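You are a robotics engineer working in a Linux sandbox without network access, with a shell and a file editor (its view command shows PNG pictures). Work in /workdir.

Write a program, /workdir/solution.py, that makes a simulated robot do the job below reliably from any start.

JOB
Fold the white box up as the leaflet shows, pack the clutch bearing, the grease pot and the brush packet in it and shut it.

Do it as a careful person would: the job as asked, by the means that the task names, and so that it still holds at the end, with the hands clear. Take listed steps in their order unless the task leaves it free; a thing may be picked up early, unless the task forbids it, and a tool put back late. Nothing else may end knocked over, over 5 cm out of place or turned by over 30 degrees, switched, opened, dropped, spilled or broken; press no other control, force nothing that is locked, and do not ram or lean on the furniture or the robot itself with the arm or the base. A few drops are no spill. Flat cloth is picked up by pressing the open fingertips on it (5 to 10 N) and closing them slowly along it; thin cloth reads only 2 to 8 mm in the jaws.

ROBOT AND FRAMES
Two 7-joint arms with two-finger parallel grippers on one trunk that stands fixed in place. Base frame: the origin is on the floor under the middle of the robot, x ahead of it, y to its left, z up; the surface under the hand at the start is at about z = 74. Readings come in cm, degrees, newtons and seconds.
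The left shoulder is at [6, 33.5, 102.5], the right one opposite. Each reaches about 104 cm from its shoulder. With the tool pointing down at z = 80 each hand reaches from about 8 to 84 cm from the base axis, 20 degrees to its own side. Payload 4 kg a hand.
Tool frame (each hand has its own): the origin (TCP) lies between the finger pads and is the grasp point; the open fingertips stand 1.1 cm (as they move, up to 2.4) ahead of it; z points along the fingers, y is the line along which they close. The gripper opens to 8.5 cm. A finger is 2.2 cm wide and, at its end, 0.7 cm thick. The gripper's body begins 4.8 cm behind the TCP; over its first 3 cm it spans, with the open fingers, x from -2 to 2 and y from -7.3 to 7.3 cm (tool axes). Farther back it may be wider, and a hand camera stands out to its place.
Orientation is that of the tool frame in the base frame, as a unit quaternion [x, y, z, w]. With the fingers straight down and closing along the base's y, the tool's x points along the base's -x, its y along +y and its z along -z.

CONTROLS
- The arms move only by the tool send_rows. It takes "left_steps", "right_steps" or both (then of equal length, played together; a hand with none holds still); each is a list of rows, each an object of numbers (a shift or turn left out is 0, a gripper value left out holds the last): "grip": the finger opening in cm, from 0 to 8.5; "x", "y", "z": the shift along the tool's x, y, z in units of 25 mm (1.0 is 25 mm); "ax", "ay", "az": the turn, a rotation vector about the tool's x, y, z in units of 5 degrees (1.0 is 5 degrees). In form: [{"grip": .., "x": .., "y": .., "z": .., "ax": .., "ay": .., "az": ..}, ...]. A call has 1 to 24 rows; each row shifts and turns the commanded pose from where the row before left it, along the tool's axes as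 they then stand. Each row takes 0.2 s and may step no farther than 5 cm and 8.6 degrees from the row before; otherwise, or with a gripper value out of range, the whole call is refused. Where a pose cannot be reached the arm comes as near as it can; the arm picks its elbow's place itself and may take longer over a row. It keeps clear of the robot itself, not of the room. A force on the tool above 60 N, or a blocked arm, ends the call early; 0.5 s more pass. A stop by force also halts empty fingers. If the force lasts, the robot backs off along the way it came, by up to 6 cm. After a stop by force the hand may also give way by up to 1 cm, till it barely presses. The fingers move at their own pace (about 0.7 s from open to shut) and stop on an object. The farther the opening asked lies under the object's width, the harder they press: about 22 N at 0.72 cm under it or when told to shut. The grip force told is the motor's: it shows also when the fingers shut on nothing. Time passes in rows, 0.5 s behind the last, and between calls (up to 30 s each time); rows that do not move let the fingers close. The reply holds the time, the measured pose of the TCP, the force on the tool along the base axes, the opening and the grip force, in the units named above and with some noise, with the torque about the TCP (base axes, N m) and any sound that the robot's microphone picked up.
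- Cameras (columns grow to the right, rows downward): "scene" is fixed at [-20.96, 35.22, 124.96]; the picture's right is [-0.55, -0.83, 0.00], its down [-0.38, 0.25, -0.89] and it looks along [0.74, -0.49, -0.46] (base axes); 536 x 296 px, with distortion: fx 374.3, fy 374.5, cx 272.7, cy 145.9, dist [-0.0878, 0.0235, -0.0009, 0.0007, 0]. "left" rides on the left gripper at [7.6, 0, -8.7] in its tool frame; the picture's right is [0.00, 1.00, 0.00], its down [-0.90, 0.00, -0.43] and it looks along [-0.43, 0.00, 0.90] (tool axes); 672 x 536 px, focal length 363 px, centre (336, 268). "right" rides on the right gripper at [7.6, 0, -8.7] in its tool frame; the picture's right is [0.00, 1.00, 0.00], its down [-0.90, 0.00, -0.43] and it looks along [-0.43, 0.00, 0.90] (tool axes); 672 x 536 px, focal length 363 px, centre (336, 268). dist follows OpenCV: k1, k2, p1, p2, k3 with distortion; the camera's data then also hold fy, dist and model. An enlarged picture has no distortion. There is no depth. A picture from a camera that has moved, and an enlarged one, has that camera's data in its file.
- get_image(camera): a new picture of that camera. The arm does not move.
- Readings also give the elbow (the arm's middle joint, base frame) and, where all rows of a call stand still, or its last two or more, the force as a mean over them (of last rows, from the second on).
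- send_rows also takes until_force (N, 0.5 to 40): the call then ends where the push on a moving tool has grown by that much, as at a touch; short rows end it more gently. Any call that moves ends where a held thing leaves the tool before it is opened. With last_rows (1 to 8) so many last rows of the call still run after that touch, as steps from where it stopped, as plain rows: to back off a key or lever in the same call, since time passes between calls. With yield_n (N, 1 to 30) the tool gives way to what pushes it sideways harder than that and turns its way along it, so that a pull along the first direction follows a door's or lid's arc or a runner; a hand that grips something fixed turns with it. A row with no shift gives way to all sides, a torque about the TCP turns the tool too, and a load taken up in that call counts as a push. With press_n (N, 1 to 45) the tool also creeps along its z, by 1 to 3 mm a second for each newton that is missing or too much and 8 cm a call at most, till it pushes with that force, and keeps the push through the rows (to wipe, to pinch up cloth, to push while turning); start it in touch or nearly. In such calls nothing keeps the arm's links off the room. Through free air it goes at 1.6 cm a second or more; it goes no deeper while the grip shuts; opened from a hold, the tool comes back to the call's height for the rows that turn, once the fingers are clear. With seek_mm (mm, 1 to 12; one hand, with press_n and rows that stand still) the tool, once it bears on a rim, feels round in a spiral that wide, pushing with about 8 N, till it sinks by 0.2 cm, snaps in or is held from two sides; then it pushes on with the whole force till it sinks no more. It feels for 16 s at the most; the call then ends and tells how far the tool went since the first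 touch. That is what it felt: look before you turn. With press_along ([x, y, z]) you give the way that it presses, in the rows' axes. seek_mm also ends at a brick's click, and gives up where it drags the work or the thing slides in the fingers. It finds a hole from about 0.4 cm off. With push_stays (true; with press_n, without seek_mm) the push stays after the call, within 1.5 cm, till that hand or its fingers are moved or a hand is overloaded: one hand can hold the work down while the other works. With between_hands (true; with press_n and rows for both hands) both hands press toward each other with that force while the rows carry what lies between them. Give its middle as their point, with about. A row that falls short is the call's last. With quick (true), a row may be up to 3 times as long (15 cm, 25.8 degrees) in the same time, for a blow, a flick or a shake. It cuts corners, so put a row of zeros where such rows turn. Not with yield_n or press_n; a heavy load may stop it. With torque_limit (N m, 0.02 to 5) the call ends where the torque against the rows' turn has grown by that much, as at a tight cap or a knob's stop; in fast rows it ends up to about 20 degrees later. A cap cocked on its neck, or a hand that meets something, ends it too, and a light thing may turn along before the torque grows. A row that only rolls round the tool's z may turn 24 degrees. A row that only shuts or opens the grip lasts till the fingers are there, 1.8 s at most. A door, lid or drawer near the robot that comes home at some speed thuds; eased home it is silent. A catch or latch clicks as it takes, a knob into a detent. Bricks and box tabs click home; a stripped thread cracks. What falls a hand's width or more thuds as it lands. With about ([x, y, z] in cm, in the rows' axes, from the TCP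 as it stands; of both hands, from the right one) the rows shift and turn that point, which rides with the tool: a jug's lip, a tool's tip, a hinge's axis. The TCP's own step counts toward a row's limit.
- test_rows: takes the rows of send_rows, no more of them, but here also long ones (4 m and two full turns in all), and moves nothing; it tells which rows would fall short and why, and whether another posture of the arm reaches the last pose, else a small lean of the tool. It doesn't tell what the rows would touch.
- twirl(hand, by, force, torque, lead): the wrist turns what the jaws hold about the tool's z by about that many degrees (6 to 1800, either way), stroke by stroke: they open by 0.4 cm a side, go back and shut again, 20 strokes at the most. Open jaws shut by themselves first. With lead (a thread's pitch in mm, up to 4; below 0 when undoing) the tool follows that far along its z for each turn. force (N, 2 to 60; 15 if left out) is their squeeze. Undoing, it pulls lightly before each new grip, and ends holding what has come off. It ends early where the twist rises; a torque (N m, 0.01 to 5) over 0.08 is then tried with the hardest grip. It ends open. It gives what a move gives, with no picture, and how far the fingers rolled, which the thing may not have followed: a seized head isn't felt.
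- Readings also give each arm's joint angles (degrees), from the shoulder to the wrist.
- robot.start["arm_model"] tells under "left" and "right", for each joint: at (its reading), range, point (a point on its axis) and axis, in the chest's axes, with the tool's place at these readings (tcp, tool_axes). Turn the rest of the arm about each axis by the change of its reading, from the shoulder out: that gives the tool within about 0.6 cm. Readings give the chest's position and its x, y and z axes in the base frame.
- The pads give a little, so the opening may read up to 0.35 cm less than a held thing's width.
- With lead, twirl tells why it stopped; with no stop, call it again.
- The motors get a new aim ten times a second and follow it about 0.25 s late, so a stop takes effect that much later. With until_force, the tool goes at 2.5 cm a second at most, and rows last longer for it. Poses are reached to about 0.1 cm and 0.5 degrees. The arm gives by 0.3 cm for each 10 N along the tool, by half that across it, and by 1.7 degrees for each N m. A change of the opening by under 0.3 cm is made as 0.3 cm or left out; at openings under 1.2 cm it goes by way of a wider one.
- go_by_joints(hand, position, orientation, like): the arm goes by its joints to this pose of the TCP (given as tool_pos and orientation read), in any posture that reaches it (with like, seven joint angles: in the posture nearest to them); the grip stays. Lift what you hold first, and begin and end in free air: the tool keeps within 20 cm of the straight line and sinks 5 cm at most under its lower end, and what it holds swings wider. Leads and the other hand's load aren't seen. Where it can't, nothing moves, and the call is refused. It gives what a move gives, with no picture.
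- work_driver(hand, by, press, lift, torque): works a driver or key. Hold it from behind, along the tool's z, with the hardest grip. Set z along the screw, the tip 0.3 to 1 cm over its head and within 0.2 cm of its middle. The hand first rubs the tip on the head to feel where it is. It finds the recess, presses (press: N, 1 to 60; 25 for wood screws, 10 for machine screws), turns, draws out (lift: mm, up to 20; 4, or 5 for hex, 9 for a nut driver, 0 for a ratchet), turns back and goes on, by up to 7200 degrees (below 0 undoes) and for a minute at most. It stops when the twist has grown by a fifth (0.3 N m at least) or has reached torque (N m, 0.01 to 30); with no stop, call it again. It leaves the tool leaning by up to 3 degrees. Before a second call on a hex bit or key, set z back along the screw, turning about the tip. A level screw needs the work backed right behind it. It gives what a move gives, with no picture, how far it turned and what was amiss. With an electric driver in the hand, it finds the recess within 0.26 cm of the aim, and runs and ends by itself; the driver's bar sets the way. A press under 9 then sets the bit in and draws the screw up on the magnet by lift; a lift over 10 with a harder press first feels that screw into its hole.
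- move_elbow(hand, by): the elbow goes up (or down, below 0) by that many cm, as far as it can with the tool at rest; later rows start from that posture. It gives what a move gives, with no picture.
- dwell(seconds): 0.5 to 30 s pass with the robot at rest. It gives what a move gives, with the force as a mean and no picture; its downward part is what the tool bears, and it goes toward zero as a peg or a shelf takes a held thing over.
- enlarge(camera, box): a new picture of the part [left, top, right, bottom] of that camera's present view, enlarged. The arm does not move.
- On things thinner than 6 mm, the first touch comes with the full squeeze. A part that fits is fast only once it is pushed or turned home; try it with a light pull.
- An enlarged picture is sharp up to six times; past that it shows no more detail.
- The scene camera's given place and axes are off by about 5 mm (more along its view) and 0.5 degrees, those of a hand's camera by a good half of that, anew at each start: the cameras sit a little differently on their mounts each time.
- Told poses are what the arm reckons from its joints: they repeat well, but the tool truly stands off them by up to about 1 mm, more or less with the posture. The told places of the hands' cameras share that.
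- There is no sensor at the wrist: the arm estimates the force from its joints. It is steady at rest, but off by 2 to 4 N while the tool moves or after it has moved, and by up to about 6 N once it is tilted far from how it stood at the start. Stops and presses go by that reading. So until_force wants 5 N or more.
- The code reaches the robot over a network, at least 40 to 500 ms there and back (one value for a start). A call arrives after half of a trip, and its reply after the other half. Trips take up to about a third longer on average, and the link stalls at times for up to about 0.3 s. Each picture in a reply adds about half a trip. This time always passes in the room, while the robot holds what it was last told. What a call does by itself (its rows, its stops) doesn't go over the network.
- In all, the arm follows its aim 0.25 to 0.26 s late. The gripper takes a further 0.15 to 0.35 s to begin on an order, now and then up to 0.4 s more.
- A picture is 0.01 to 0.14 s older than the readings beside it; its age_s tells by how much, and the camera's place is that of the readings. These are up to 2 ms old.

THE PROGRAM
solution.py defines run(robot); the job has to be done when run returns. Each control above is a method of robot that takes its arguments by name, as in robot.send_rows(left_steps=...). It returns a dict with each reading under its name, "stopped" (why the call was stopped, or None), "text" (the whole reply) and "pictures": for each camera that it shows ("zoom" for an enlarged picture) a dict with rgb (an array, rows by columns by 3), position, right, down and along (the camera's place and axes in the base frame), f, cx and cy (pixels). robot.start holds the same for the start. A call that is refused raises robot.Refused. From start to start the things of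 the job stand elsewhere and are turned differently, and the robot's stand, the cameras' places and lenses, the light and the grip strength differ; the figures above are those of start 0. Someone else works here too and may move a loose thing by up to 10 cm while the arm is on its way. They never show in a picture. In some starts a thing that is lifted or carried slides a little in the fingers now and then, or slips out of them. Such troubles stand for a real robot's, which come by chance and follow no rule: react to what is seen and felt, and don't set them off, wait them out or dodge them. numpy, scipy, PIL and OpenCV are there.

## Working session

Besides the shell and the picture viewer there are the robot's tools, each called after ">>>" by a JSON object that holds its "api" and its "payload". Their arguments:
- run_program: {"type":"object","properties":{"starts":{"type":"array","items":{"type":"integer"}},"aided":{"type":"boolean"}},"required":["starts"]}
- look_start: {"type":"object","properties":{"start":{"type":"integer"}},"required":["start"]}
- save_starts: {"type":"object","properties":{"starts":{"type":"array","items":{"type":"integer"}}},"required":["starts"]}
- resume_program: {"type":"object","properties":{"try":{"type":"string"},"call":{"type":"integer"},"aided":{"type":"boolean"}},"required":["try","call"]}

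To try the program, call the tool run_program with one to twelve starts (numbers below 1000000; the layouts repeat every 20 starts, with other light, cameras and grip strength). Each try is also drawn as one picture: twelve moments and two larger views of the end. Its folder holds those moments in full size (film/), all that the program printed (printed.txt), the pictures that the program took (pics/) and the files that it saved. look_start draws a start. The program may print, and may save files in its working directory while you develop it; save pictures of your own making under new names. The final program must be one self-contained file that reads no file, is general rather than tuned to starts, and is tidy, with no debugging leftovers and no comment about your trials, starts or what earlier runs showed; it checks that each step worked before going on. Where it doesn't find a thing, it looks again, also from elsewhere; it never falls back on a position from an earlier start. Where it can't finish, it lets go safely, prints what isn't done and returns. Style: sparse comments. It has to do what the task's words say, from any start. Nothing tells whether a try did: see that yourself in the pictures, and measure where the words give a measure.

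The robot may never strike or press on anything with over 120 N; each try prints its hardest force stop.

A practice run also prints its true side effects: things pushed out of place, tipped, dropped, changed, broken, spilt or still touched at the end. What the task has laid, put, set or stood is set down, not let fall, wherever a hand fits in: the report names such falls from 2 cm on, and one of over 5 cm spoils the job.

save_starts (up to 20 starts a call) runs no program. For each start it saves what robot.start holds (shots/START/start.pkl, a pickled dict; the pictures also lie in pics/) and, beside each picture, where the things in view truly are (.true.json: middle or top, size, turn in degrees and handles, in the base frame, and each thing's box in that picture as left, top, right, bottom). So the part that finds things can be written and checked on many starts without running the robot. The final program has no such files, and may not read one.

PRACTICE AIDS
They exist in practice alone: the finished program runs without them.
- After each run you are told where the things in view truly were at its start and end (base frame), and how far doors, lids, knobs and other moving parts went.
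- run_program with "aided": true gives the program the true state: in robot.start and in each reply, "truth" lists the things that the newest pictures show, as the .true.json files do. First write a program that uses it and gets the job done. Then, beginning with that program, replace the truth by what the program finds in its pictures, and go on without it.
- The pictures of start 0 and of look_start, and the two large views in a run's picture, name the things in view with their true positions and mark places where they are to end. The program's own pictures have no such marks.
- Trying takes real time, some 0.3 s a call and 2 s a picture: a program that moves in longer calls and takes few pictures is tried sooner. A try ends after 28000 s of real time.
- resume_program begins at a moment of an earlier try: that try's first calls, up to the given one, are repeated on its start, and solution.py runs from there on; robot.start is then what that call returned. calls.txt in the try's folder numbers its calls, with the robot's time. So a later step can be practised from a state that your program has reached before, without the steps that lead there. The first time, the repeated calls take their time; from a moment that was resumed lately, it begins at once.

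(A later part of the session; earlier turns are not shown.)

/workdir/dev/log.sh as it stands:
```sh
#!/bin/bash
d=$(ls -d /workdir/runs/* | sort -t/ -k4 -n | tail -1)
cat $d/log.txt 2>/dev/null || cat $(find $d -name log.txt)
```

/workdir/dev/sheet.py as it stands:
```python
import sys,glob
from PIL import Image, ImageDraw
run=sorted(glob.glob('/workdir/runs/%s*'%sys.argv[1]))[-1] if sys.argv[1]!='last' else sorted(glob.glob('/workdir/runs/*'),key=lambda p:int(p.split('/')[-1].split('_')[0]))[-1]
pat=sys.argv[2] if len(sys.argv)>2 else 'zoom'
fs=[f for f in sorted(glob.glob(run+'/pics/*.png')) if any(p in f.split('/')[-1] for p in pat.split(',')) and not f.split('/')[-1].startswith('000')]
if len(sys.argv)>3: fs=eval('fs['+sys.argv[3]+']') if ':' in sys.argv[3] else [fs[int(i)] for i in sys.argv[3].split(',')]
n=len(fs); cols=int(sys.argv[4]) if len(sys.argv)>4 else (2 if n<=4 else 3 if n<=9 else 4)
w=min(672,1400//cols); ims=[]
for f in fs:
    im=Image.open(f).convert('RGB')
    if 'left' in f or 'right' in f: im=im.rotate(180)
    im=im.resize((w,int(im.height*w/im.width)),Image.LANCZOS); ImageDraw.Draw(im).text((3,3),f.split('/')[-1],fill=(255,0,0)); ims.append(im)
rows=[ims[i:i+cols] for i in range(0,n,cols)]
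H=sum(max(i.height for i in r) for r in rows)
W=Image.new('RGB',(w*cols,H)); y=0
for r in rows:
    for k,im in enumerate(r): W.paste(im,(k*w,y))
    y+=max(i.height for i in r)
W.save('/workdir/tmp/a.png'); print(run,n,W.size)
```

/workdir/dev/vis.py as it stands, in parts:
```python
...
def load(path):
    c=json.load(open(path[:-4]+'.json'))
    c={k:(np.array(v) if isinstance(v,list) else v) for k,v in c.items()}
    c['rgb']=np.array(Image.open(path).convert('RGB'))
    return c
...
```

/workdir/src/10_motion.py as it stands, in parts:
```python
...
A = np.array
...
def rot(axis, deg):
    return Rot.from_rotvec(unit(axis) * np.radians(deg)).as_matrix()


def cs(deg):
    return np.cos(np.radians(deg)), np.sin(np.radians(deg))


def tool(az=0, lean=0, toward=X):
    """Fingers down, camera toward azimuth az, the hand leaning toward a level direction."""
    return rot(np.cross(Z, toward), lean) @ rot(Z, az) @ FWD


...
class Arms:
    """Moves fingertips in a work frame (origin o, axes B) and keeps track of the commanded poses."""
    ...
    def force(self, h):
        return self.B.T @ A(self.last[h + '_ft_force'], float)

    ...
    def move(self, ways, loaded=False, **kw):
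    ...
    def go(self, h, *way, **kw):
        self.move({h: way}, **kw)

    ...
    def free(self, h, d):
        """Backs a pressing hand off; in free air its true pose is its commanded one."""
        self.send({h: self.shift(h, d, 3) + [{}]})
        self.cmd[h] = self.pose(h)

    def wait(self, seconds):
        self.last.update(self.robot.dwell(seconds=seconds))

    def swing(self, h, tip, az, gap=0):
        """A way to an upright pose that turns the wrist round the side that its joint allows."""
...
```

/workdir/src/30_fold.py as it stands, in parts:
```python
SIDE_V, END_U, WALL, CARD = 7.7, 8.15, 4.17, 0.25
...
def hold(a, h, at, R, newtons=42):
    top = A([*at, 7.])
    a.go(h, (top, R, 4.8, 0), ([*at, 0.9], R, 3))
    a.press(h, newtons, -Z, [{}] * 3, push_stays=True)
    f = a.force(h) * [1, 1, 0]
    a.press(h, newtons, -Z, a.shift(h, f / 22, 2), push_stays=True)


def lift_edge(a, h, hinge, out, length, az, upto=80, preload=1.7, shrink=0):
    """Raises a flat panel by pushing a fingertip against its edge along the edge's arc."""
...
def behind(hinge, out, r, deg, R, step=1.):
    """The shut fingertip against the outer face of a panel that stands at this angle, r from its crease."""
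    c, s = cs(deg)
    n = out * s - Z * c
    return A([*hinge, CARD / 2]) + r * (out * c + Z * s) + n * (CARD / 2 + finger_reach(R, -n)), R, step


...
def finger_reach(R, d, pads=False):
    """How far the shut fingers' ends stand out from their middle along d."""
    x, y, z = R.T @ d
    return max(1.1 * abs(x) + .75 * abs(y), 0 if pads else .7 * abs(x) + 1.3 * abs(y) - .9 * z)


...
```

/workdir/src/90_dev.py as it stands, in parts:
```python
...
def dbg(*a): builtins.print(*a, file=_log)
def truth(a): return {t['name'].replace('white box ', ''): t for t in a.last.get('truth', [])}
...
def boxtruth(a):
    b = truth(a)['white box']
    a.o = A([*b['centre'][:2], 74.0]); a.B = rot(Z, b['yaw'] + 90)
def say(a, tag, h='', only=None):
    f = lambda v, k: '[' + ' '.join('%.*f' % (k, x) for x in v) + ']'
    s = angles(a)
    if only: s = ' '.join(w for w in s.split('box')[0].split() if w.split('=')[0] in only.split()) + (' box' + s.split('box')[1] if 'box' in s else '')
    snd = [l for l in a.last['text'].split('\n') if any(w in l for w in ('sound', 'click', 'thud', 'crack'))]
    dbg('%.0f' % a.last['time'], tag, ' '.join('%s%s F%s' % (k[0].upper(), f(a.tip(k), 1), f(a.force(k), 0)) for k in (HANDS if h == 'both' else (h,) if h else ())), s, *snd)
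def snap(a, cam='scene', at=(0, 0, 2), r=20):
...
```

View /workdir/tmp/a.png

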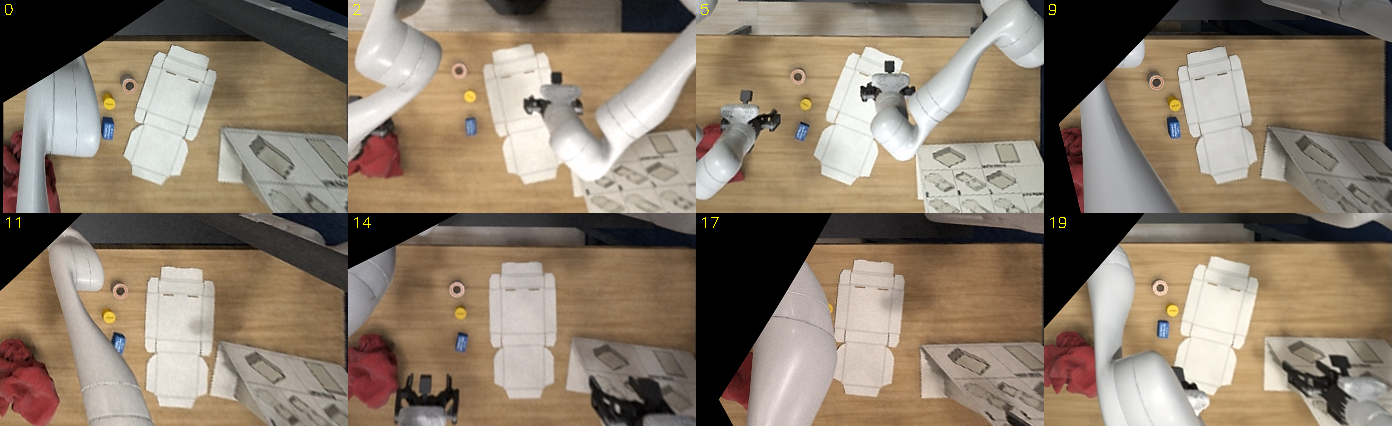

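```bash
cd /workdir && tail -2 runs/024_start14/calls.txt; cat >> src/30_fold.py <<'E'


def fold_up(a, h, hinge, out, length, az, upto, lean=20, seconds=0, only=None):
    at = lambda r, z: A([*hinge, z]) + out * r
    lift_edge(a, h, hinge, out, length, az, upto=72, preload=1.45); say(a, 'arc', 'both', only)
    R = tool(az, lean, out)
    a.go(h, (at(length - .3, length + 1.8), tool(az), 2), (at(length + 2, 3), R), (at(length + 1.2, .6 * lean / 20 + .05 * (20 - lean) / 5), R)); say(a, 'rel', h, only)
    way = [behind(hinge, out, length - 1, d, R) for d in np.linspace(60, upto, 9)]
    a.go(h, (at(length - .4, .7), R, .8), *way, loaded=True); say(a, 'over', h, only)
    if seconds:
        a.wait(seconds)
    a.go(h, *way[-2::-2], (at(length, 3.5), R, 1.5), (at(length, 8), R, 4.8)); say(a, 'rel', h, only)
E
cat > dev/e2.py <<'E'
def run(robot):
    a = Arms(robot); a.o = A([46.3, .0, 74]); a.B = rot(Z, -1.6); a.gap = dict(left=0, right=3)
    a.sc = __import__('pickle').load(open('/workdir/shots/14/start.pkl', 'rb'))['pictures']['scene']
    h = 'right'; R = tool(90)
    a.go(h, ([-7.7, 0, 5.5], R, 2, 0))
    for z in (4.4, 4.2, 4.0, 3.8):
        a.go(h, ([-7.7, 0, z], R, .3), loaded=True); say(a, 'seat', h, 'FW WT IW')
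    a.go(h, ([-7.8, 0, 7], R, 2)); say(a, 'seat', h, 'FW WT IW')
    a.free('left', 3 * Z)
    a.go('left', ([4, 0, 10], tool(45, 30, X + Y)), ([5, 8, 12], tool()))
    a.go(h, ([-7.8, 0, 7], R, 2, 3), ([-7.8, 0, 1.6], R))
    a.go(h, ([-7.8, 0, 1.6], R, 2, .6), loaded=True); say(a, 'grip', h)
    a.go(h, ([-20.8, 2, 1.6], R, 1.5), loaded=True)
    a.go(h, ([-20.8, 2, 1.6], R, 1.5, 3))
    a.go(h, ([-20.8, 2, 9], R, 3)); snap(a, at=(0, 0, 0), r=25); boxtruth(a); dbg(a.o)
    a.move({'right': a.swing('right', [15, -13, 9], 0), 'left': a.swing('left', [20, 6, 10], 0)})
    hold(a, 'left', (20, 2.5), tool(0, 15, Y))
    fold_up(a, 'right', (20, -7.2), -Y, 3.45, 0, 158, only='RLW lid BW')
    a.free('left', 3 * Z)
    a.go('left', ([20, 3.5, 9], tool(0, 15, Y)), ([20, 14, 9], tool()))
    hold(a, 'right', (20, -2.), tool(0, 12, -Y)); boxtruth(a)
    fold_up(a, 'left', (20, 7.2), Y, 3.45, 0, 158, only='LLW lid BW')
    a.free('right', 3 * Z)
    a.go('right', ([20, -3, 9], tool(0, 12, -Y)), ([14, -2, 9], tool(-45, 20, -X - Y)))
    a.go('left', *a.swing('left', [33, 3, 9], -90))
    hold(a, 'right', (17, 0), tool(-45, 20, -X - Y)); boxtruth(a)
    fold_up(a, 'left', (27.6, 0), X, 3.52, -90, 158, lean=8, only='LF lid BW')
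    a.free('right', 3 * Z)
    a.go('right', ([14, -2, 10], tool(-45, 20, -X - Y)), ([5, -18, 14], tool()))
    snap(a, at=(12, 0, 0), r=22); say(a, 'end')
E
cat src/10_motion.py src/30_fold.py src/90_dev.py dev/e2.py > solution.py
```

```text
99 215.5 s send_rows
100 215.6 s enlarge
```

>>> {"api": "resume_program", "payload": {"try": "024_start14", "call": 100, "aided": true}}

```text
start 14: the program ran to its end; ended at 317 s after 53 calls; force stops 0; side effects: none; picture: runs/025_start14/film.png
truly, at the start (base frame, cm): white box middle [46.1, 0.1, 74.1], turned -92.0 degrees; clutch bearing middle [38.1, 23.7, 74.9], turned -54.0 degrees; white box inside top [46.3, 0.1, 74.3], turned -92.0 degrees; grease pot middle [46.5, 22.3, 74.9], turned 89.0 degrees; brush packet middle [57.1, 21.8, 74.9], turned 11.0 degrees; white box right side middle [45.8, -9.7, 74.1], turned to 0.0 degrees (shut 90.0, open 0.0); white box right front ear middle [35.4, -9.4, 74.1], turned to -0.0 degrees (shut 90.0, open 0.0); red t-shirt middle [64.1, 52.9, 79.3], its own corners (two of the hem, then the upper outer ends) [[73.6, 50.2, 74.2], [68.7, 52.0, 74.1], [73.9, 61.1, 75.3], [71.9, 57.7, 74.4]], the middle of its top edge [61.6, 52.7, 83.3], 11% lying open; white box right back ear middle [56.0, -10.0, 74.1], turned to 0.0 degrees (shut 90.0, open 0.0); white box left side middle [46.4, 9.8, 74.1], turned to 0.0 degrees (shut 90.0, open 0.0); white box left back ear middle [56.6, 9.5, 74.1], turned to 0.0 degrees (shut 90.0, open 0.0); white box front wall middle [35.8, 0.4, 74.1], turned to -0.0 degrees (shut 90.0, open 0.0); white box wall top middle [33.4, 0.4, 74.1], turned to 0.0 degrees (shut 90.0, open 0.0); white box back wall middle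 [56.4, -0.2, 74.1], turned to -0.0 degrees (shut 90.0, open 0.0); white box left front ear middle [35.9, 10.1, 74.1], turned to -0.0 degrees (shut 90.0, open 0.0); white box inner wall middle [31.0, 0.5, 74.1], turned to 0.0 degrees (shut 90.0, open 0.0)
truly, at the end (base frame, cm): white box middle [33.2, 2.6, 74.2], turned -92.0 degrees; clutch bearing middle [38.1, 23.7, 74.9], turned -54.0 degrees; white box inside top [33.3, 2.6, 74.3], turned -92.0 degrees; white box lid flap middle [61.6, 1.7, 75.6], turned to 60.7 degrees (shut 90.0, open 0.0); white box lid middle [53.2, 2.0, 74.1], turned to 0.0 degrees (shut 90.0, open 0.0); white box left lid wing middle [53.7, 10.7, 74.3], turned to 6.3 degrees (shut 90.0, open 0.0); white box right lid wing middle [53.2, -6.8, 74.2], turned to 2.7 degrees (shut 90.0, open 0.0); white box right side middle [32.9, -5.1, 76.3], turned to 88.6 degrees (shut 90.0, open 0.0); white box right back ear middle [41.2, -3.0, 76.3], turned to 81.5 degrees (shut 90.0, open 0.0); white box back wall middle [43.4, 2.3, 74.2], turned to -0.0 degrees (shut 90.0, open 0.0); white box wall top middle [25.3, 2.8, 78.4], turned to 82.5 degrees (shut 90.0, open 0.0); white box left back ear middle [41.6, 7.7, 76.3], turned to 80.0 degrees (shut 90.0, open 0.0); white box inner wall middle [25.7, 2.8, 76.4], turned to 96.4 degrees (shut 90.0, open 0.0); white box front wall middle [25.0, 2.8, 76.3], turned to 89.3 degrees (shut 90.0, open 0.0); white box left side middle [33.4, 10.3, 76.3], turned to 88.6 degrees (shut 90.0, open 0.0); white box left front ear middle [25.5, 7.9, 76.3], turned to 89.5 degrees (shut 90.0, open 0.0)
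truly, parts that move: white box right side turns from 90 (shut) to 0 (open) degrees: 0 at the start, 0 to 90.3 on the way, 88.6 at the end; white box right front ear turns from 90 (shut) to 0 (open) degrees: -0 at the start, -0 to -0 on the way, -0 at the end; white box right back ear turns from 90 (shut) to 0 (open) degrees: 0 at the start, 0 to 81.6 on the way, 81.5 at the end; white box left side turns from 90 (shut) to 0 (open) degrees: 0 at the start, 0 to 90.3 on the way, 88.6 at the end; white box left back ear turns from 90 (shut) to 0 (open) degrees: 0 at the start, 0 to 80.1 on the way, 80 at the end; white box front wall turns from 90 (shut) to 0 (open) degrees: -0 at the start, -0 to 90.6 on the way, 89.3 at the end; white box wall top turns from 90 (shut) to 0 (open) degrees: 0 at the start, 0 to 97.4 on the way, 82.5 at the end; white box back wall turns from 90 (shut) to 0 (open) degrees: -0 at the start, -0.1 to -0 on the way, -0 at the end
```

```bash
cd /workdir && sh dev/log.sh; python dev/sheet.py last zoom
```

```text
218 seat R[-7.7 -0.0 4.6] F[-1 -0 4] FW=89 IW=98 WT=81 box[0. 0.]-92 heard: click, click
219 seat R[-7.7 -0.0 4.6] F[-1 -3 8] FW=89 IW=98 WT=81 box[0. 0.]-92
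220 seat R[-7.7 -0.0 4.6] F[-1 -3 12] FW=90 IW=98 WT=81 box[0. 0.]-92
220 seat R[-7.6 -0.0 4.5] F[-2 -3 15] FW=91 IW=97 WT=82 box[0. 0.]-92
221 seat R[-7.8 0.0 7.0] F[-2 -1 -1] FW=89 IW=97 WT=82 box[0. 0.]-92
229 grip R[-7.8 -0.0 1.6] F[-0 -1 -2] FW=90 IW=98 LBE=80 LFE=90 LS=89 RBE=82 RS=89 WT=83 box[-0.   0.4]-92
[33.4  2.8 74. ]
   z0 0.02 in [ 20.06 -10.91   0.05] [ -0.71 -14.03   3.1 ]
252 arc L[19.9 2.6 0.2] F[-9 6 42] R[20.0 -8.8 3.0] F[-0 -1 -0] RLW=3 box[0. 0.]-92
254 rel R[20.0 -11.8 0.6] F[-0 -1 -1] RLW=3 box[0. 0.]-92
257 over R[19.9 -5.0 1.1] F[-1 -2 0] RLW=3 box[0. 0.]-92
259 rel R[20.0 -10.6 8.0] F[1 -2 -1] RLW=3 box[0. 0.]-92
   z0 -0.02 in [19.99 11.   -0.01] [-1.85 14.37  3.7 ]
277 arc L[20.0 8.7 2.9] F[0 2 -0] R[20.0 -2.3 0.3] F[-9 -7 41] LLW=6 box[0. 0.]-91
279 rel L[20.0 11.9 0.6] F[1 2 -2] LLW=6 box[0. 0.]-91
282 over L[20.0 5.0 1.2] F[2 1 0] LLW=6 box[0. 0.]-91
286 rel L[20.1 10.7 7.8] F[2 1 -2] LLW=6 box[0. 0.]-91
   z0 -0.04 in [31.47 -0.02  0.42] [16.79 -2.42  0.  ]
305 arc L[29.2 -0.0 3.0] F[0 1 -1] R[17.1 0.4 0.3] F[-10 -7 42] LF=21 box[0. 0.]-92
307 rel L[32.4 0.0 0.3] F[0 1 -0] LF=21 box[0. 0.]-92
310 over L[25.1 0.0 1.7] F[-7 4 6] LF=152 box[0. 0.]-92
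313 rel L[31.2 0.1 8.1] F[-1 1 0] LF=61 box[0.1 0. ]-92
317 end  FW=89 IW=96 LBE=80 LLW=6 LF=61 RBE=82 RLW=3 RS=89 WT=82 box[-0.1 -0.2]-92
/workdir/runs/025_start14 3 (1344, 736)
```

```bash
cd /workdir && sed -n 12,18p runs/025_start14/calls.txt; sed -i 's/preload=1.45/preload=2.0/' src/30_fold.py; cat > dev/e2.py <<'E'
def series(a, h, hinge, out, length, az, lean, name, tests):
    R = tool(az, lean, out)
    at = lambda r, z: A([*hinge, z]) + out * r
    a.go(h, (at(length + 1.2, 4), R, 4.8), (at(length + 1.2, 1.5), R))
    for upto, t, step in tests:
        way = [behind(hinge, out, length - 1, d, R) for d in np.linspace(50, upto, 9)]
        a.go(h, *way, loaded=True); m = truth(a)[name]['now']; f = a.force(h)
        if t: a.wait(t)
        m2 = truth(a)[name]['now']; f2 = a.force(h)
        a.go(h, *[(p, R, step) for p, *_ in way[::-1]]); r = truth(a)[name]['now']
        a.wait(3)
        dbg(name, upto, t, step, 'max', m, m2, f, f2, 'set', r, truth(a)[name]['now'])
    a.go(h, (at(length + 1, 8), R, 4.8))

def run(robot):
    a = Arms(robot); a.o = A([33.4, 2.8, 74]); a.B = rot(Z, -1.8); a.gap = dict(left=0, right=0)
    a.sc = __import__('pickle').load(open('/workdir/shots/14/start.pkl', 'rb'))['pictures']['scene']
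    hold(a, 'left', (20, 2.5), tool(0, 15, Y))
    fold_up(a, 'right', (20, -7.2), -Y, 3.45, 0, 150, only='RLW lid BW')
    series(a, 'right', (20, -7.2), -Y, 3.45, 0, 20, 'right lid wing', [(150, 0, .2), (150, 3, 1), (150, 3, .2), (150, 15, 1), (170, 0, 1), (170, 5, 1)])
    a.free('left', 3 * Z)
    a.go('left', ([20, 3.5, 9], tool(0, 15, Y)), ([20, 14, 9], tool()))
    hold(a, 'right', (20, -2.), tool(0, 12, -Y)); boxtruth(a)
    fold_up(a, 'left', (20, 7.2), Y, 3.45, 0, 172, only='LLW lid BW', seconds=5)
    a.free('right', 3 * Z)
    a.go('right', ([20, -3, 9], tool(0, 12, -Y)), ([14, -2, 9], tool(-45, 20, -X - Y)))
    a.go('left', *a.swing('left', [33, 3, 9], -90))
    hold(a, 'right', (17, 0), tool(-45, 20, -X - Y)); boxtruth(a)
    fold_up(a, 'left', (27.6, 0), X, 3.52, -90, 175, lean=8, only='LF lid BW', seconds=5)
    series(a, 'left', (27.6, 0), X, 3.52, -90, 8, 'lid flap', [(175, 15, 1), (182, 5, 1)])
    a.free('right', 3 * Z)
    a.go('right', ([14, -2, 10], tool(-45, 20, -X - Y)), ([5, -18, 14], tool()))
    snap(a, at=(12, 0, 0), r=22); say(a, 'end')
E
cat src/10_motion.py src/30_fold.py src/90_dev.py dev/e2.py > solution.py
```

```text
12 48.2 s send_rows
13 49.5 s send_rows
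14 51.1 s send_rows
15 53.5 s send_rows
16 54.7 s send_rows
17 55.7 s send_rows
18 57.1 s send_rows
```

```bash
cd /workdir && sed -n 109,117p runs/025_start14/calls.txt
```

```text
109 228.0 s send_rows
110 229.3 s send_rows
111 231.7 s send_rows
112 233.0 s send_rows
113 234.4 s send_rows
114 234.5 s enlarge
115 237.3 s send_rows
116 238.9 s send_rows
117 240.1 s send_rows
```

>>> {"api": "resume_program", "payload": {"try": "025_start14", "call": 115, "aided": true}}

```text
start 14: the program ran to its end; ended at 467 s after 76 calls; force stops 0; side effects: none; picture: runs/026_start14/film.png
truly, at the start (base frame, cm): white box middle [46.1, 0.1, 74.1], turned -92.0 degrees; clutch bearing middle [38.1, 23.7, 74.9], turned -54.0 degrees; white box inside top [46.3, 0.1, 74.3], turned -92.0 degrees; grease pot middle [46.5, 22.3, 74.9], turned 89.0 degrees; brush packet middle [57.1, 21.8, 74.9], turned 11.0 degrees; white box right side middle [45.8, -9.7, 74.1], turned to 0.0 degrees (shut 90.0, open 0.0); white box right front ear middle [35.4, -9.4, 74.1], turned to -0.0 degrees (shut 90.0, open 0.0); red t-shirt middle [64.1, 52.9, 79.3], its own corners (two of the hem, then the upper outer ends) [[73.6, 50.2, 74.2], [68.7, 52.0, 74.1], [73.9, 61.1, 75.3], [71.9, 57.7, 74.4]], the middle of its top edge [61.6, 52.7, 83.3], 11% lying open; white box right back ear middle [56.0, -10.0, 74.1], turned to 0.0 degrees (shut 90.0, open 0.0); white box left side middle [46.4, 9.8, 74.1], turned to 0.0 degrees (shut 90.0, open 0.0); white box left back ear middle [56.6, 9.5, 74.1], turned to 0.0 degrees (shut 90.0, open 0.0); white box front wall middle [35.8, 0.4, 74.1], turned to -0.0 degrees (shut 90.0, open 0.0); white box wall top middle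 [33.4, 0.4, 74.1], turned to 0.0 degrees (shut 90.0, open 0.0); white box back wall middle [56.4, -0.2, 74.1], turned to -0.0 degrees (shut 90.0, open 0.0); white box left front ear middle [35.9, 10.1, 74.1], turned to -0.0 degrees (shut 90.0, open 0.0); white box inner wall middle [31.0, 0.5, 74.1], turned to 0.0 degrees (shut 90.0, open 0.0)
truly, at the end (base frame, cm): white box middle [33.1, 2.8, 74.2], turned -92.0 degrees; white box inside top [33.3, 2.8, 74.3], turned -92.0 degrees; white box lid flap middle [60.4, 2.0, 75.8], turned to 103.6 degrees (shut 90.0, open 0.0); white box lid middle [53.2, 2.3, 74.1], turned to 0.0 degrees (shut 90.0, open 0.0); white box right lid wing middle [53.2, -4.8, 75.7], turned to 96.3 degrees (shut 90.0, open 0.0); white box left lid wing middle [53.6, 9.3, 75.7], turned to 94.1 degrees (shut 90.0, open 0.0); white box right side middle [32.9, -4.9, 76.3], turned to 88.6 degrees (shut 90.0, open 0.0); white box right back ear middle [41.2, -2.8, 76.3], turned to 81.5 degrees (shut 90.0, open 0.0); white box back wall middle [43.4, 2.5, 74.2], turned to -0.0 degrees (shut 90.0, open 0.0); white box wall top middle [25.3, 3.0, 78.4], turned to 82.5 degrees (shut 90.0, open 0.0); white box inner wall middle [25.7, 3.0, 76.4], turned to 96.4 degrees (shut 90.0, open 0.0); white box left back ear middle [41.5, 7.9, 76.3], turned to 80.0 degrees (shut 90.0, open 0.0); white box front wall middle [25.0, 3.0, 76.3], turned to 89.3 degrees (shut 90.0, open 0.0); white box left side middle [33.4, 10.5, 76.3], turned to 88.6 degrees (shut 90.0, open 0.0); box leaflet middle [67.0, -37.5, 87.3], turned -83.0 degrees
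truly, parts that move: white box right side turns from 90 (shut) to 0 (open) degrees: 0 at the start, 0 to 88.7 on the way, 88.6 at the end; white box right front ear turns from 90 (shut) to 0 (open) degrees: -0 at the start, -0 to -0 on the way, -0 at the end; white box right back ear turns from 90 (shut) to 0 (open) degrees: 0 at the start, 0 to 81.6 on the way, 81.5 at the end; white box left side turns from 90 (shut) to 0 (open) degrees: 0 at the start, 0 to 88.7 on the way, 88.6 at the end; white box left back ear turns from 90 (shut) to 0 (open) degrees: 0 at the start, 0 to 80.1 on the way, 80 at the end; white box front wall turns from 90 (shut) to 0 (open) degrees: -0 at the start, -0 to 90.6 on the way, 89.3 at the end; white box wall top turns from 90 (shut) to 0 (open) degrees: 0 at the start, 0 to 82.6 on the way, 82.5 at the end; white box back wall turns from 90 (shut) to 0 (open) degrees: -0 at the start, -0.1 to -0 on the way, -0 at the end
```

```bash
cd /workdir && sh dev/log.sh; python dev/sheet.py last zoom; tail -1 $(ls -d runs/* | tail -1)/calls.txt
```

```text
   z0 0.03 in [ 20.06 -10.91   0.05] [ -1.72 -18.56   5.2 ]
252 arc L[20.1 2.5 0.2] F[-9 7 41] R[20.1 -9.4 2.9] F[-2 -9 5] RLW=55 box[0. 0.]-92
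254 rel R[20.0 -11.8 0.6] F[0 -3 0] RLW=24 box[0. 0.]-92
258 over R[20.1 -5.4 1.7] F[-1 -6 3] RLW=142 box[0. 0.]-92
260 rel R[19.9 -10.6 8.0] F[-0 -1 -1] RLW=64 box[0. 0.]-92
  ! off right 0.66 [5.8, 47.0, -15.9, 97.7, -13.9, 30.9, -6.4] 
right lid wing 150 0 0.2 max 144.3 144.3 [-0.43 -5.52  1.2 ] [-0.43 -5.52  1.2 ] set 36.8 36.2
  ! off right 0.65 [6.6, 48.1, -16.1, 97.6, -14.3, 29.4, -6.5] 
right lid wing 150 3 1 max 155.7 156.9 [ 1.68 -5.75  3.2 ] [ 1.97 -5.44  3.  ] set 90.1 90.1
right lid wing 150 3 0.2 max 144.3 144.3 [-0.64 -5.12  2.4 ] [-1.13 -5.34  2.4 ] set 90.1 90.1
right lid wing 150 15 1 max 144.6 144.3 [-1.59 -3.55  0.7 ] [-0.01 -2.8   1.2 ] set 90.1 90.1
right lid wing 170 0 1 max 160.9 160.9 [ 0.06 -5.2   3.8 ] [ 0.06 -5.2   3.8 ] set 92.0 92.0
right lid wing 170 5 1 max 161.1 161.3 [-0.94 -5.13  2.4 ] [-0.75 -4.93  2.  ] set 96.3 96.3
   z0 -0.02 in [20.05 10.92 -0.01] [-1.65 19.97  5.  ]
372 arc L[20.0 9.3 2.9] F[0 10 2] R[20.1 -2.4 0.3] F[-8 -8 41] LLW=56 box[0. 0.]-91
374 rel L[19.9 11.8 0.6] F[1 2 -1] LLW=24 box[0. 0.]-91
377 over L[20.0 4.9 1.1] F[0 4 4] LLW=160 box[0. 0.]-91
386 rel L[19.9 10.6 8.0] F[2 1 -1] LLW=94 box[0. 0.]-91
   z0 -0.03 in [31.31  0.05  0.58] [21.03 -3.47  0.3 ]
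407 arc L[29.3 0.0 2.8] F[1 2 -2] R[17.2 0.4 0.3] F[-10 -7 40] LF=25 box[0. 0.]-91
409 rel L[32.5 0.0 0.3] F[0 1 -0] LF=25 box[0. 0.]-91
412 over L[25.3 0.0 0.6] F[2 1 3] LF=172 box[0. 0.]-91
421 rel L[31.3 0.0 7.9] F[1 2 -1] LF=101 box[0. 0.]-92
lid flap 175 15 1 max 171.6 172.0 [1.53 2.05 3.5 ] [1.73 2.16 3.8 ] set 103.6 103.6
lid flap 182 5 1 max 172.0 172.0 [-0.05  1.5   5.1 ] [-0.06  1.6   5.3 ] set 103.6 103.6
467 end  FW=89 IW=96 LBE=80 LLW=94 LF=104 RBE=82 RLW=96 RS=89 WT=82 box[-0.2 -0.1]-92
/workdir/runs/026_start14 1 (1344, 368)
191 466.7 s enlarge
```

```bash
cd /workdir && cat >> src/30_fold.py <<'E'


def lid_pose(wall, lid, r, R, v=0):
    """The shut fingertip on the lid's outside, r from its crease."""
    e = lambda deg: A([cs(deg)[0], 0, cs(deg)[1]])
    n = e(wall + lid - 90)
    return A([END_U, v, CARD / 2]) + 4.2 * e(wall) + r * e(wall + lid) + n * (CARD / 2 + finger_reach(R, -n)), R, 1.5


def shut(a):
    only = 'BW lid LLW RLW LF LBE RBE FW WT'
    R = tool(90, 35, -Y)
    grip = A([-7.83, -2, 2.0])
    a.go('right', *a.swing('right', grip + [0, -5, 8], 90, 3), (grip - 6 * R[:, 2], R), (grip, R, 2))
    a.go('right', (grip, R, 2, 0), loaded=True); say(a, 'grip %.2f' % a.last['right_finger_gap'], 'right', only)
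    h, R = 'left', tool(0, 20, X)
    foot, grip = A([END_U, 0, CARD / 2]), A([19, 7.2, 1.2])
    a.go(h, *a.swing(h, grip + [2, 0, 8], 0, 2.5), (grip - 5 * R[:, 2], R), (grip, R, 2))
    a.go(h, (grip, R, 2, 0), loaded=True); say(a, 'grip %.2f' % a.last['left_finger_gap'], h, only)
    for d in (20, 44, 66):
        way = [(foot + rot(-Y, k) @ (grip - foot), rot(-Y, k) @ R, 1) for k in np.linspace(d - 22, d, 6)[1:]]
        a.go(h, *way, loaded=True); say(a, 'lift', 'both', only)
    a.wait(3)
    a.go(h, (*way[-1], 2.5), loaded=True); say(a, 'open', h, only)
    p, R, _ = way[-1]
    a.go(h, (p - 6 * R[:, 2], R, 2), ([20, 16, 17], tool(), 4, 0)); say(a, 'rel', h, only)
    snap(a, at=(8, 0, 4), r=22)
    R = tool(-90, 15, X)
    a.go(h, ([30, 12, 12], tool(-45)), ([30, 0, 4], R))
    end = lambda d: (foot + 19.45 * A([cs(d)[0], 0, cs(d)[1]]) + .9 * X + 2.5 * R[:, 2], R, 2)
    a.go(h, *[end(d) for d in (18, 26, 34, 42, 50)], loaded=True); say(a, 'up', h, only)
    a.go(h, *[end(d) for d in (58, 66, 74)], lid_pose(88, 0, 12.7, R), loaded=True); say(a, 'up', h, only)
    R = tool(-90)
    for lid in (15, 30, 45, 55):
        a.go(h, lid_pose(90, lid, 12.3, R), loaded=True); say(a, 'over', 'both', only)
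    snap(a, at=(0, 0, 4), r=18)
    R2 = tool(90, 35, -Y); grip = A([-7.83, -2, 2.0])
    a.go('right', (grip, R2, 2, 2.5), loaded=True)
    a.go('right', (grip - 6 * R2[:, 2], R2, 2), ([-13, -8, 8], R2, 3, 0), ([-11, -2, 2], R2), ([-9.1, -2, 2], R2, 1))
    for lid in (65, 72, 78, 82, 86, 89, 91):
        a.go(h, lid_pose(90, lid, 12.3, R), loaded=True); say(a, 'down', 'both', only)
    a.wait(5)
    a.go(h, ([-4, 0, 14], R, 1)); say(a, 'rel', 'both', only)
    a.go('right', ([-12, -2, 2], R2, 1), ([-12, -12, 12], R2, 4)); say(a, 'rel', 'both', only)
    snap(a, at=(0, 0, 4), r=16)
E
cat > dev/e2.py <<'E'
def run(robot):
    a = Arms(robot); a.o = A([33.1, 2.8, 74]); a.B = rot(Z, -1.8); a.gap = dict(left=0, right=0)
    a.sc = __import__('pickle').load(open('/workdir/shots/14/start.pkl', 'rb'))['pictures']['scene']
    shut(a)
E
cat src/10_motion.py src/30_fold.py src/90_dev.py dev/e2.py > solution.py
```

```text
(no output)
```

>>> {"api": "resume_program", "payload": {"try": "026_start14", "call": 191, "aided": true}}

```text
start 14: the program ran to its end; ended at 527 s after 32 calls; force stops 1, the hardest at 78 N; side effects: none; picture: runs/027_start14/film.png
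truly, at the start (base frame, cm): white box middle [46.1, 0.1, 74.1], turned -92.0 degrees; clutch bearing middle [38.1, 23.7, 74.9], turned -54.0 degrees; white box inside top [46.3, 0.1, 74.3], turned -92.0 degrees; grease pot middle [46.5, 22.3, 74.9], turned 89.0 degrees; brush packet middle [57.1, 21.8, 74.9], turned 11.0 degrees; white box right side middle [45.8, -9.7, 74.1], turned to 0.0 degrees (shut 90.0, open 0.0); white box right front ear middle [35.4, -9.4, 74.1], turned to -0.0 degrees (shut 90.0, open 0.0); red t-shirt middle [64.1, 52.9, 79.3], its own corners (two of the hem, then the upper outer ends) [[73.6, 50.2, 74.2], [68.7, 52.0, 74.1], [73.9, 61.1, 75.3], [71.9, 57.7, 74.4]], the middle of its top edge [61.6, 52.7, 83.3], 11% lying open; white box right back ear middle [56.0, -10.0, 74.1], turned to 0.0 degrees (shut 90.0, open 0.0); white box left side middle [46.4, 9.8, 74.1], turned to 0.0 degrees (shut 90.0, open 0.0); white box left back ear middle [56.6, 9.5, 74.1], turned to 0.0 degrees (shut 90.0, open 0.0); white box front wall middle [35.8, 0.4, 74.1], turned to -0.0 degrees (shut 90.0, open 0.0); white box wall top middle [33.4, 0.4, 74.1], turned to 0.0 degrees (shut 90.0, open 0.0); white box back wall middle [56.4, -0.2, 74.1], turned to -0.0 degrees (shut 90.0, open 0.0); white box left front ear middle [35.9, 10.1, 74.1], turned to -0.0 degrees (shut 90.0, open 0.0); white box inner wall middle [31.0, 0.5, 74.1], turned to 0.0 degrees (shut 90.0, open 0.0)
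truly, at the end (base frame, cm): white box middle [27.1, 2.3, 74.1], turned -90.0 degrees; clutch bearing middle [38.1, 23.7, 74.9], turned -54.0 degrees; white box inside top [27.3, 2.3, 74.3], turned -90.0 degrees; grease pot middle [46.5, 22.3, 74.9], turned 89.0 degrees; brush packet middle [57.1, 21.8, 74.9], turned 11.0 degrees; white box right side middle [27.1, -5.4, 76.3], turned to 89.7 degrees (shut 90.0, open 0.0); white box wall top middle [19.3, 2.3, 78.3], turned to 94.6 degrees (shut 90.0, open 0.0); white box inner wall middle [19.6, 2.3, 76.2], turned to 84.4 degrees (shut 90.0, open 0.0); white box front wall middle [18.9, 2.3, 76.3], turned to 89.3 degrees (shut 90.0, open 0.0); white box right back ear middle [35.3, -3.0, 76.2], turned to 81.0 degrees (shut 90.0, open 0.0); white box left side middle [27.1, 10.0, 76.3], turned to 89.7 degrees (shut 90.0, open 0.0); white box left back ear middle [35.4, 7.6, 76.2], turned to 79.6 degrees (shut 90.0, open 0.0); white box back wall middle [37.4, 2.3, 74.2], turned to 0.1 degrees (shut 90.0, open 0.0); white box left lid wing middle [46.9, 9.4, 77.5], turned to 89.3 degrees (shut 90.0, open 0.0); white box lid middle [46.9, 2.2, 75.8], turned to 12.5 degrees (shut 90.0, open 0.0); white box right lid wing middle [46.8, -4.8, 77.4], turned to 96.2 degrees (shut 90.0, open 0.0)
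truly, parts that move: white box right side turns from 90 (shut) to 0 (open) degrees: 0 at the start, 0 to 89.7 on the way, 89.7 at the end; white box right front ear turns from 90 (shut) to 0 (open) degrees: -0 at the start, -0 to -0 on the way, -0 at the end; white box right back ear turns from 90 (shut) to 0 (open) degrees: 0 at the start, 0 to 81.5 on the way, 81 at the end; white box left side turns from 90 (shut) to 0 (open) degrees: 0 at the start, 0 to 89.7 on the way, 89.7 at the end; white box left back ear turns from 90 (shut) to 0 (open) degrees: 0 at the start, 0 to 80 on the way, 79.6 at the end; white box front wall turns from 90 (shut) to 0 (open) degrees: -0 at the start, -0 to 89.5 on the way, 89.3 at the end; white box wall top turns from 90 (shut) to 0 (open) degrees: 0 at the start, 0 to 94.7 on the way, 94.6 at the end; white box back wall turns from 90 (shut) to 0 (open) degrees: -0 at the start, -0.1 to 14.4 on the way, 0.1 at the end
```

```bash
cd /workdir && sh dev/log.sh; python dev/sheet.py last zoom
```

```text
  ! off right 6.3 [1.2, 34.2, -45.0, 144.9, 7.6, -11.6, 44.3] 
  ! stopped stopped in row 4 (right hand): the force on the tool passed its limit at 78 N (the readings are from after the stop); the commanded pose is now the measured one
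473 grip 0.00 R[-7.5 -3.2 5.1] F[-1 -3 4] FW=89 LLW=94 LF=104 RBE=82 RLW=96 WT=94 box[0.1 0.9]-92
479 grip 0.33 L[19.1 7.2 1.2] F[0 3 -0] FW=89 LBE=80 LLW=90 LF=104 RLW=96 WT=94 box[0.2 0.6]-94
480 lift L[18.0 7.2 5.0] F[2 3 -1] R[-7.7 -3.2 5.1] F[-2 -4 5] BW=9 FW=90 LBE=80 LLW=91 lid=8 LF=104 RLW=96 WT=94 box[0.1 0.5]-93 t3
482 lift L[15.1 7.2 8.4] F[1 1 -0] R[-7.6 -3.2 5.0] F[-0 -2 -1] BW=14 FW=89 LBE=80 LLW=90 lid=23 LF=104 RLW=96 WT=95 box[-0.8 -0. ]-92 t6
485 lift L[11.5 7.2 10.5] F[1 1 0] R[-7.6 -3.2 5.0] F[1 -2 0] BW=12 FW=89 LBE=80 LLW=89 lid=37 LF=104 RBE=81 WT=95 box[-2.8 -0.1]-91 t10
490 open L[11.4 7.1 10.5] F[2 0 0] FW=89 LBE=80 LLW=89 lid=12 RBE=81 WT=95 box[-6.  -0.7]-90
494 rel L[19.8 15.9 17.0] F[0 1 0] FW=89 LBE=80 LLW=89 LF=103 RBE=81 WT=95 box[-6.  -0.7]-90
501 up L[20.8 -0.0 12.6] F[0 1 -2] FW=89 LBE=80 lid=12 LF=103 RBE=81 WT=95 box[-6.  -0.7]-90
503 up L[9.8 0.0 17.0] F[-1 1 -1] FW=89 LBE=80 LLW=89 LF=103 RBE=81 WT=95 box[-6.  -0.7]-90
504 over L[6.0 0.1 16.5] F[-0 1 -0] R[-7.6 -3.2 5.0] F[1 -2 -1] FW=89 LBE=80 LLW=89 lid=12 RBE=81 WT=95 box[-6.  -0.7]-90
506 over L[2.6 0.0 15.3] F[-0 0 -0] R[-7.6 -3.2 5.0] F[1 -2 -0] FW=89 LBE=80 LLW=89 lid=12 RBE=81 WT=95 box[-6.  -0.7]-90
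507 over L[-0.2 0.1 13.4] F[1 0 -2] R[-7.6 -3.2 5.0] F[1 -2 -1] FW=89 LBE=80 LLW=89 lid=12 RBE=81 WT=95 box[-6.  -0.7]-90
508 over L[-1.7 0.1 11.8] F[1 2 -1] R[-7.6 -3.2 5.0] F[1 -2 -0] FW=89 LBE=80 LLW=89 lid=12 RBE=81 WT=95 box[-6.  -0.7]-90
  ! off right 3.1 [-10.9, 77.8, -85.2, 145.3, -63.6, -55.0, 122.5] 
512 down L[-2.6 -0.0 10.1] F[6 1 2] R[-7.9 -3.6 4.2] F[-5 -2 -4] FW=89 LBE=80 LLW=89 lid=12 RBE=81 WT=95 box[-6.  -0.7]-90
513 down L[-3.0 -0.1 8.8] F[9 2 4] R[-7.9 -3.5 4.2] F[-8 -3 -5] FW=89 LBE=80 LLW=89 lid=12 RBE=81 WT=95 box[-6.  -0.7]-90
514 down L[-3.2 -0.2 7.6] F[12 3 7] R[-7.8 -3.4 4.3] F[-12 -4 -8] FW=89 LBE=80 LLW=89 lid=12 RBE=81 WT=95 box[-6.  -0.7]-90
515 down L[-4.1 0.1 6.2] F[1 1 -1] R[-7.7 -3.5 4.3] F[-1 -3 -0] FW=89 LBE=80 LLW=89 lid=12 RBE=81 WT=95 box[-6.  -0.7]-90
515 down L[-4.2 0.0 5.6] F[1 2 5] R[-7.7 -3.5 4.2] F[-1 -4 -5] FW=89 LBE=80 LLW=89 lid=12 RBE=81 WT=95 box[-6.  -0.7]-90
516 down L[-4.1 -0.1 4.9] F[2 2 3] R[-7.7 -3.4 4.3] F[-1 -3 -1] FW=89 LBE=80 LLW=89 lid=12 RBE=81 WT=95 box[-6.  -0.7]-90
517 down L[-4.1 0.1 4.4] F[1 5 3] R[-7.7 -3.5 4.3] F[-3 -6 -4] FW=89 LBE=80 LLW=89 lid=12 RBE=81 WT=95 box[-6.  -0.7]-90
  ! off left 3.27 [62.5, 25.3, 8.6, 110.2, 3.1, 51.8, 35.2] 
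525 rel L[-4.4 2.0 11.2] F[-0 10 -52] R[-7.3 -3.4 6.4] F[-2 -13 50] FW=89 LBE=80 LLW=89 lid=12 RBE=81 WT=95 box[-6.  -0.7]-90
  ! off right 11.46 [-10.2, 76.1, -88.1, 146.2, -64.4, -56.2, 120.5] 
527 rel L[-4.6 2.2 10.8] F[-2 14 -50] R[-7.8 -3.1 6.0] F[1 -16 49] FW=89 LBE=80 LLW=89 lid=12 RBE=81 WT=95 box[-6.  -0.7]-90
/workdir/runs/027_start14 4 (1344, 736)
```

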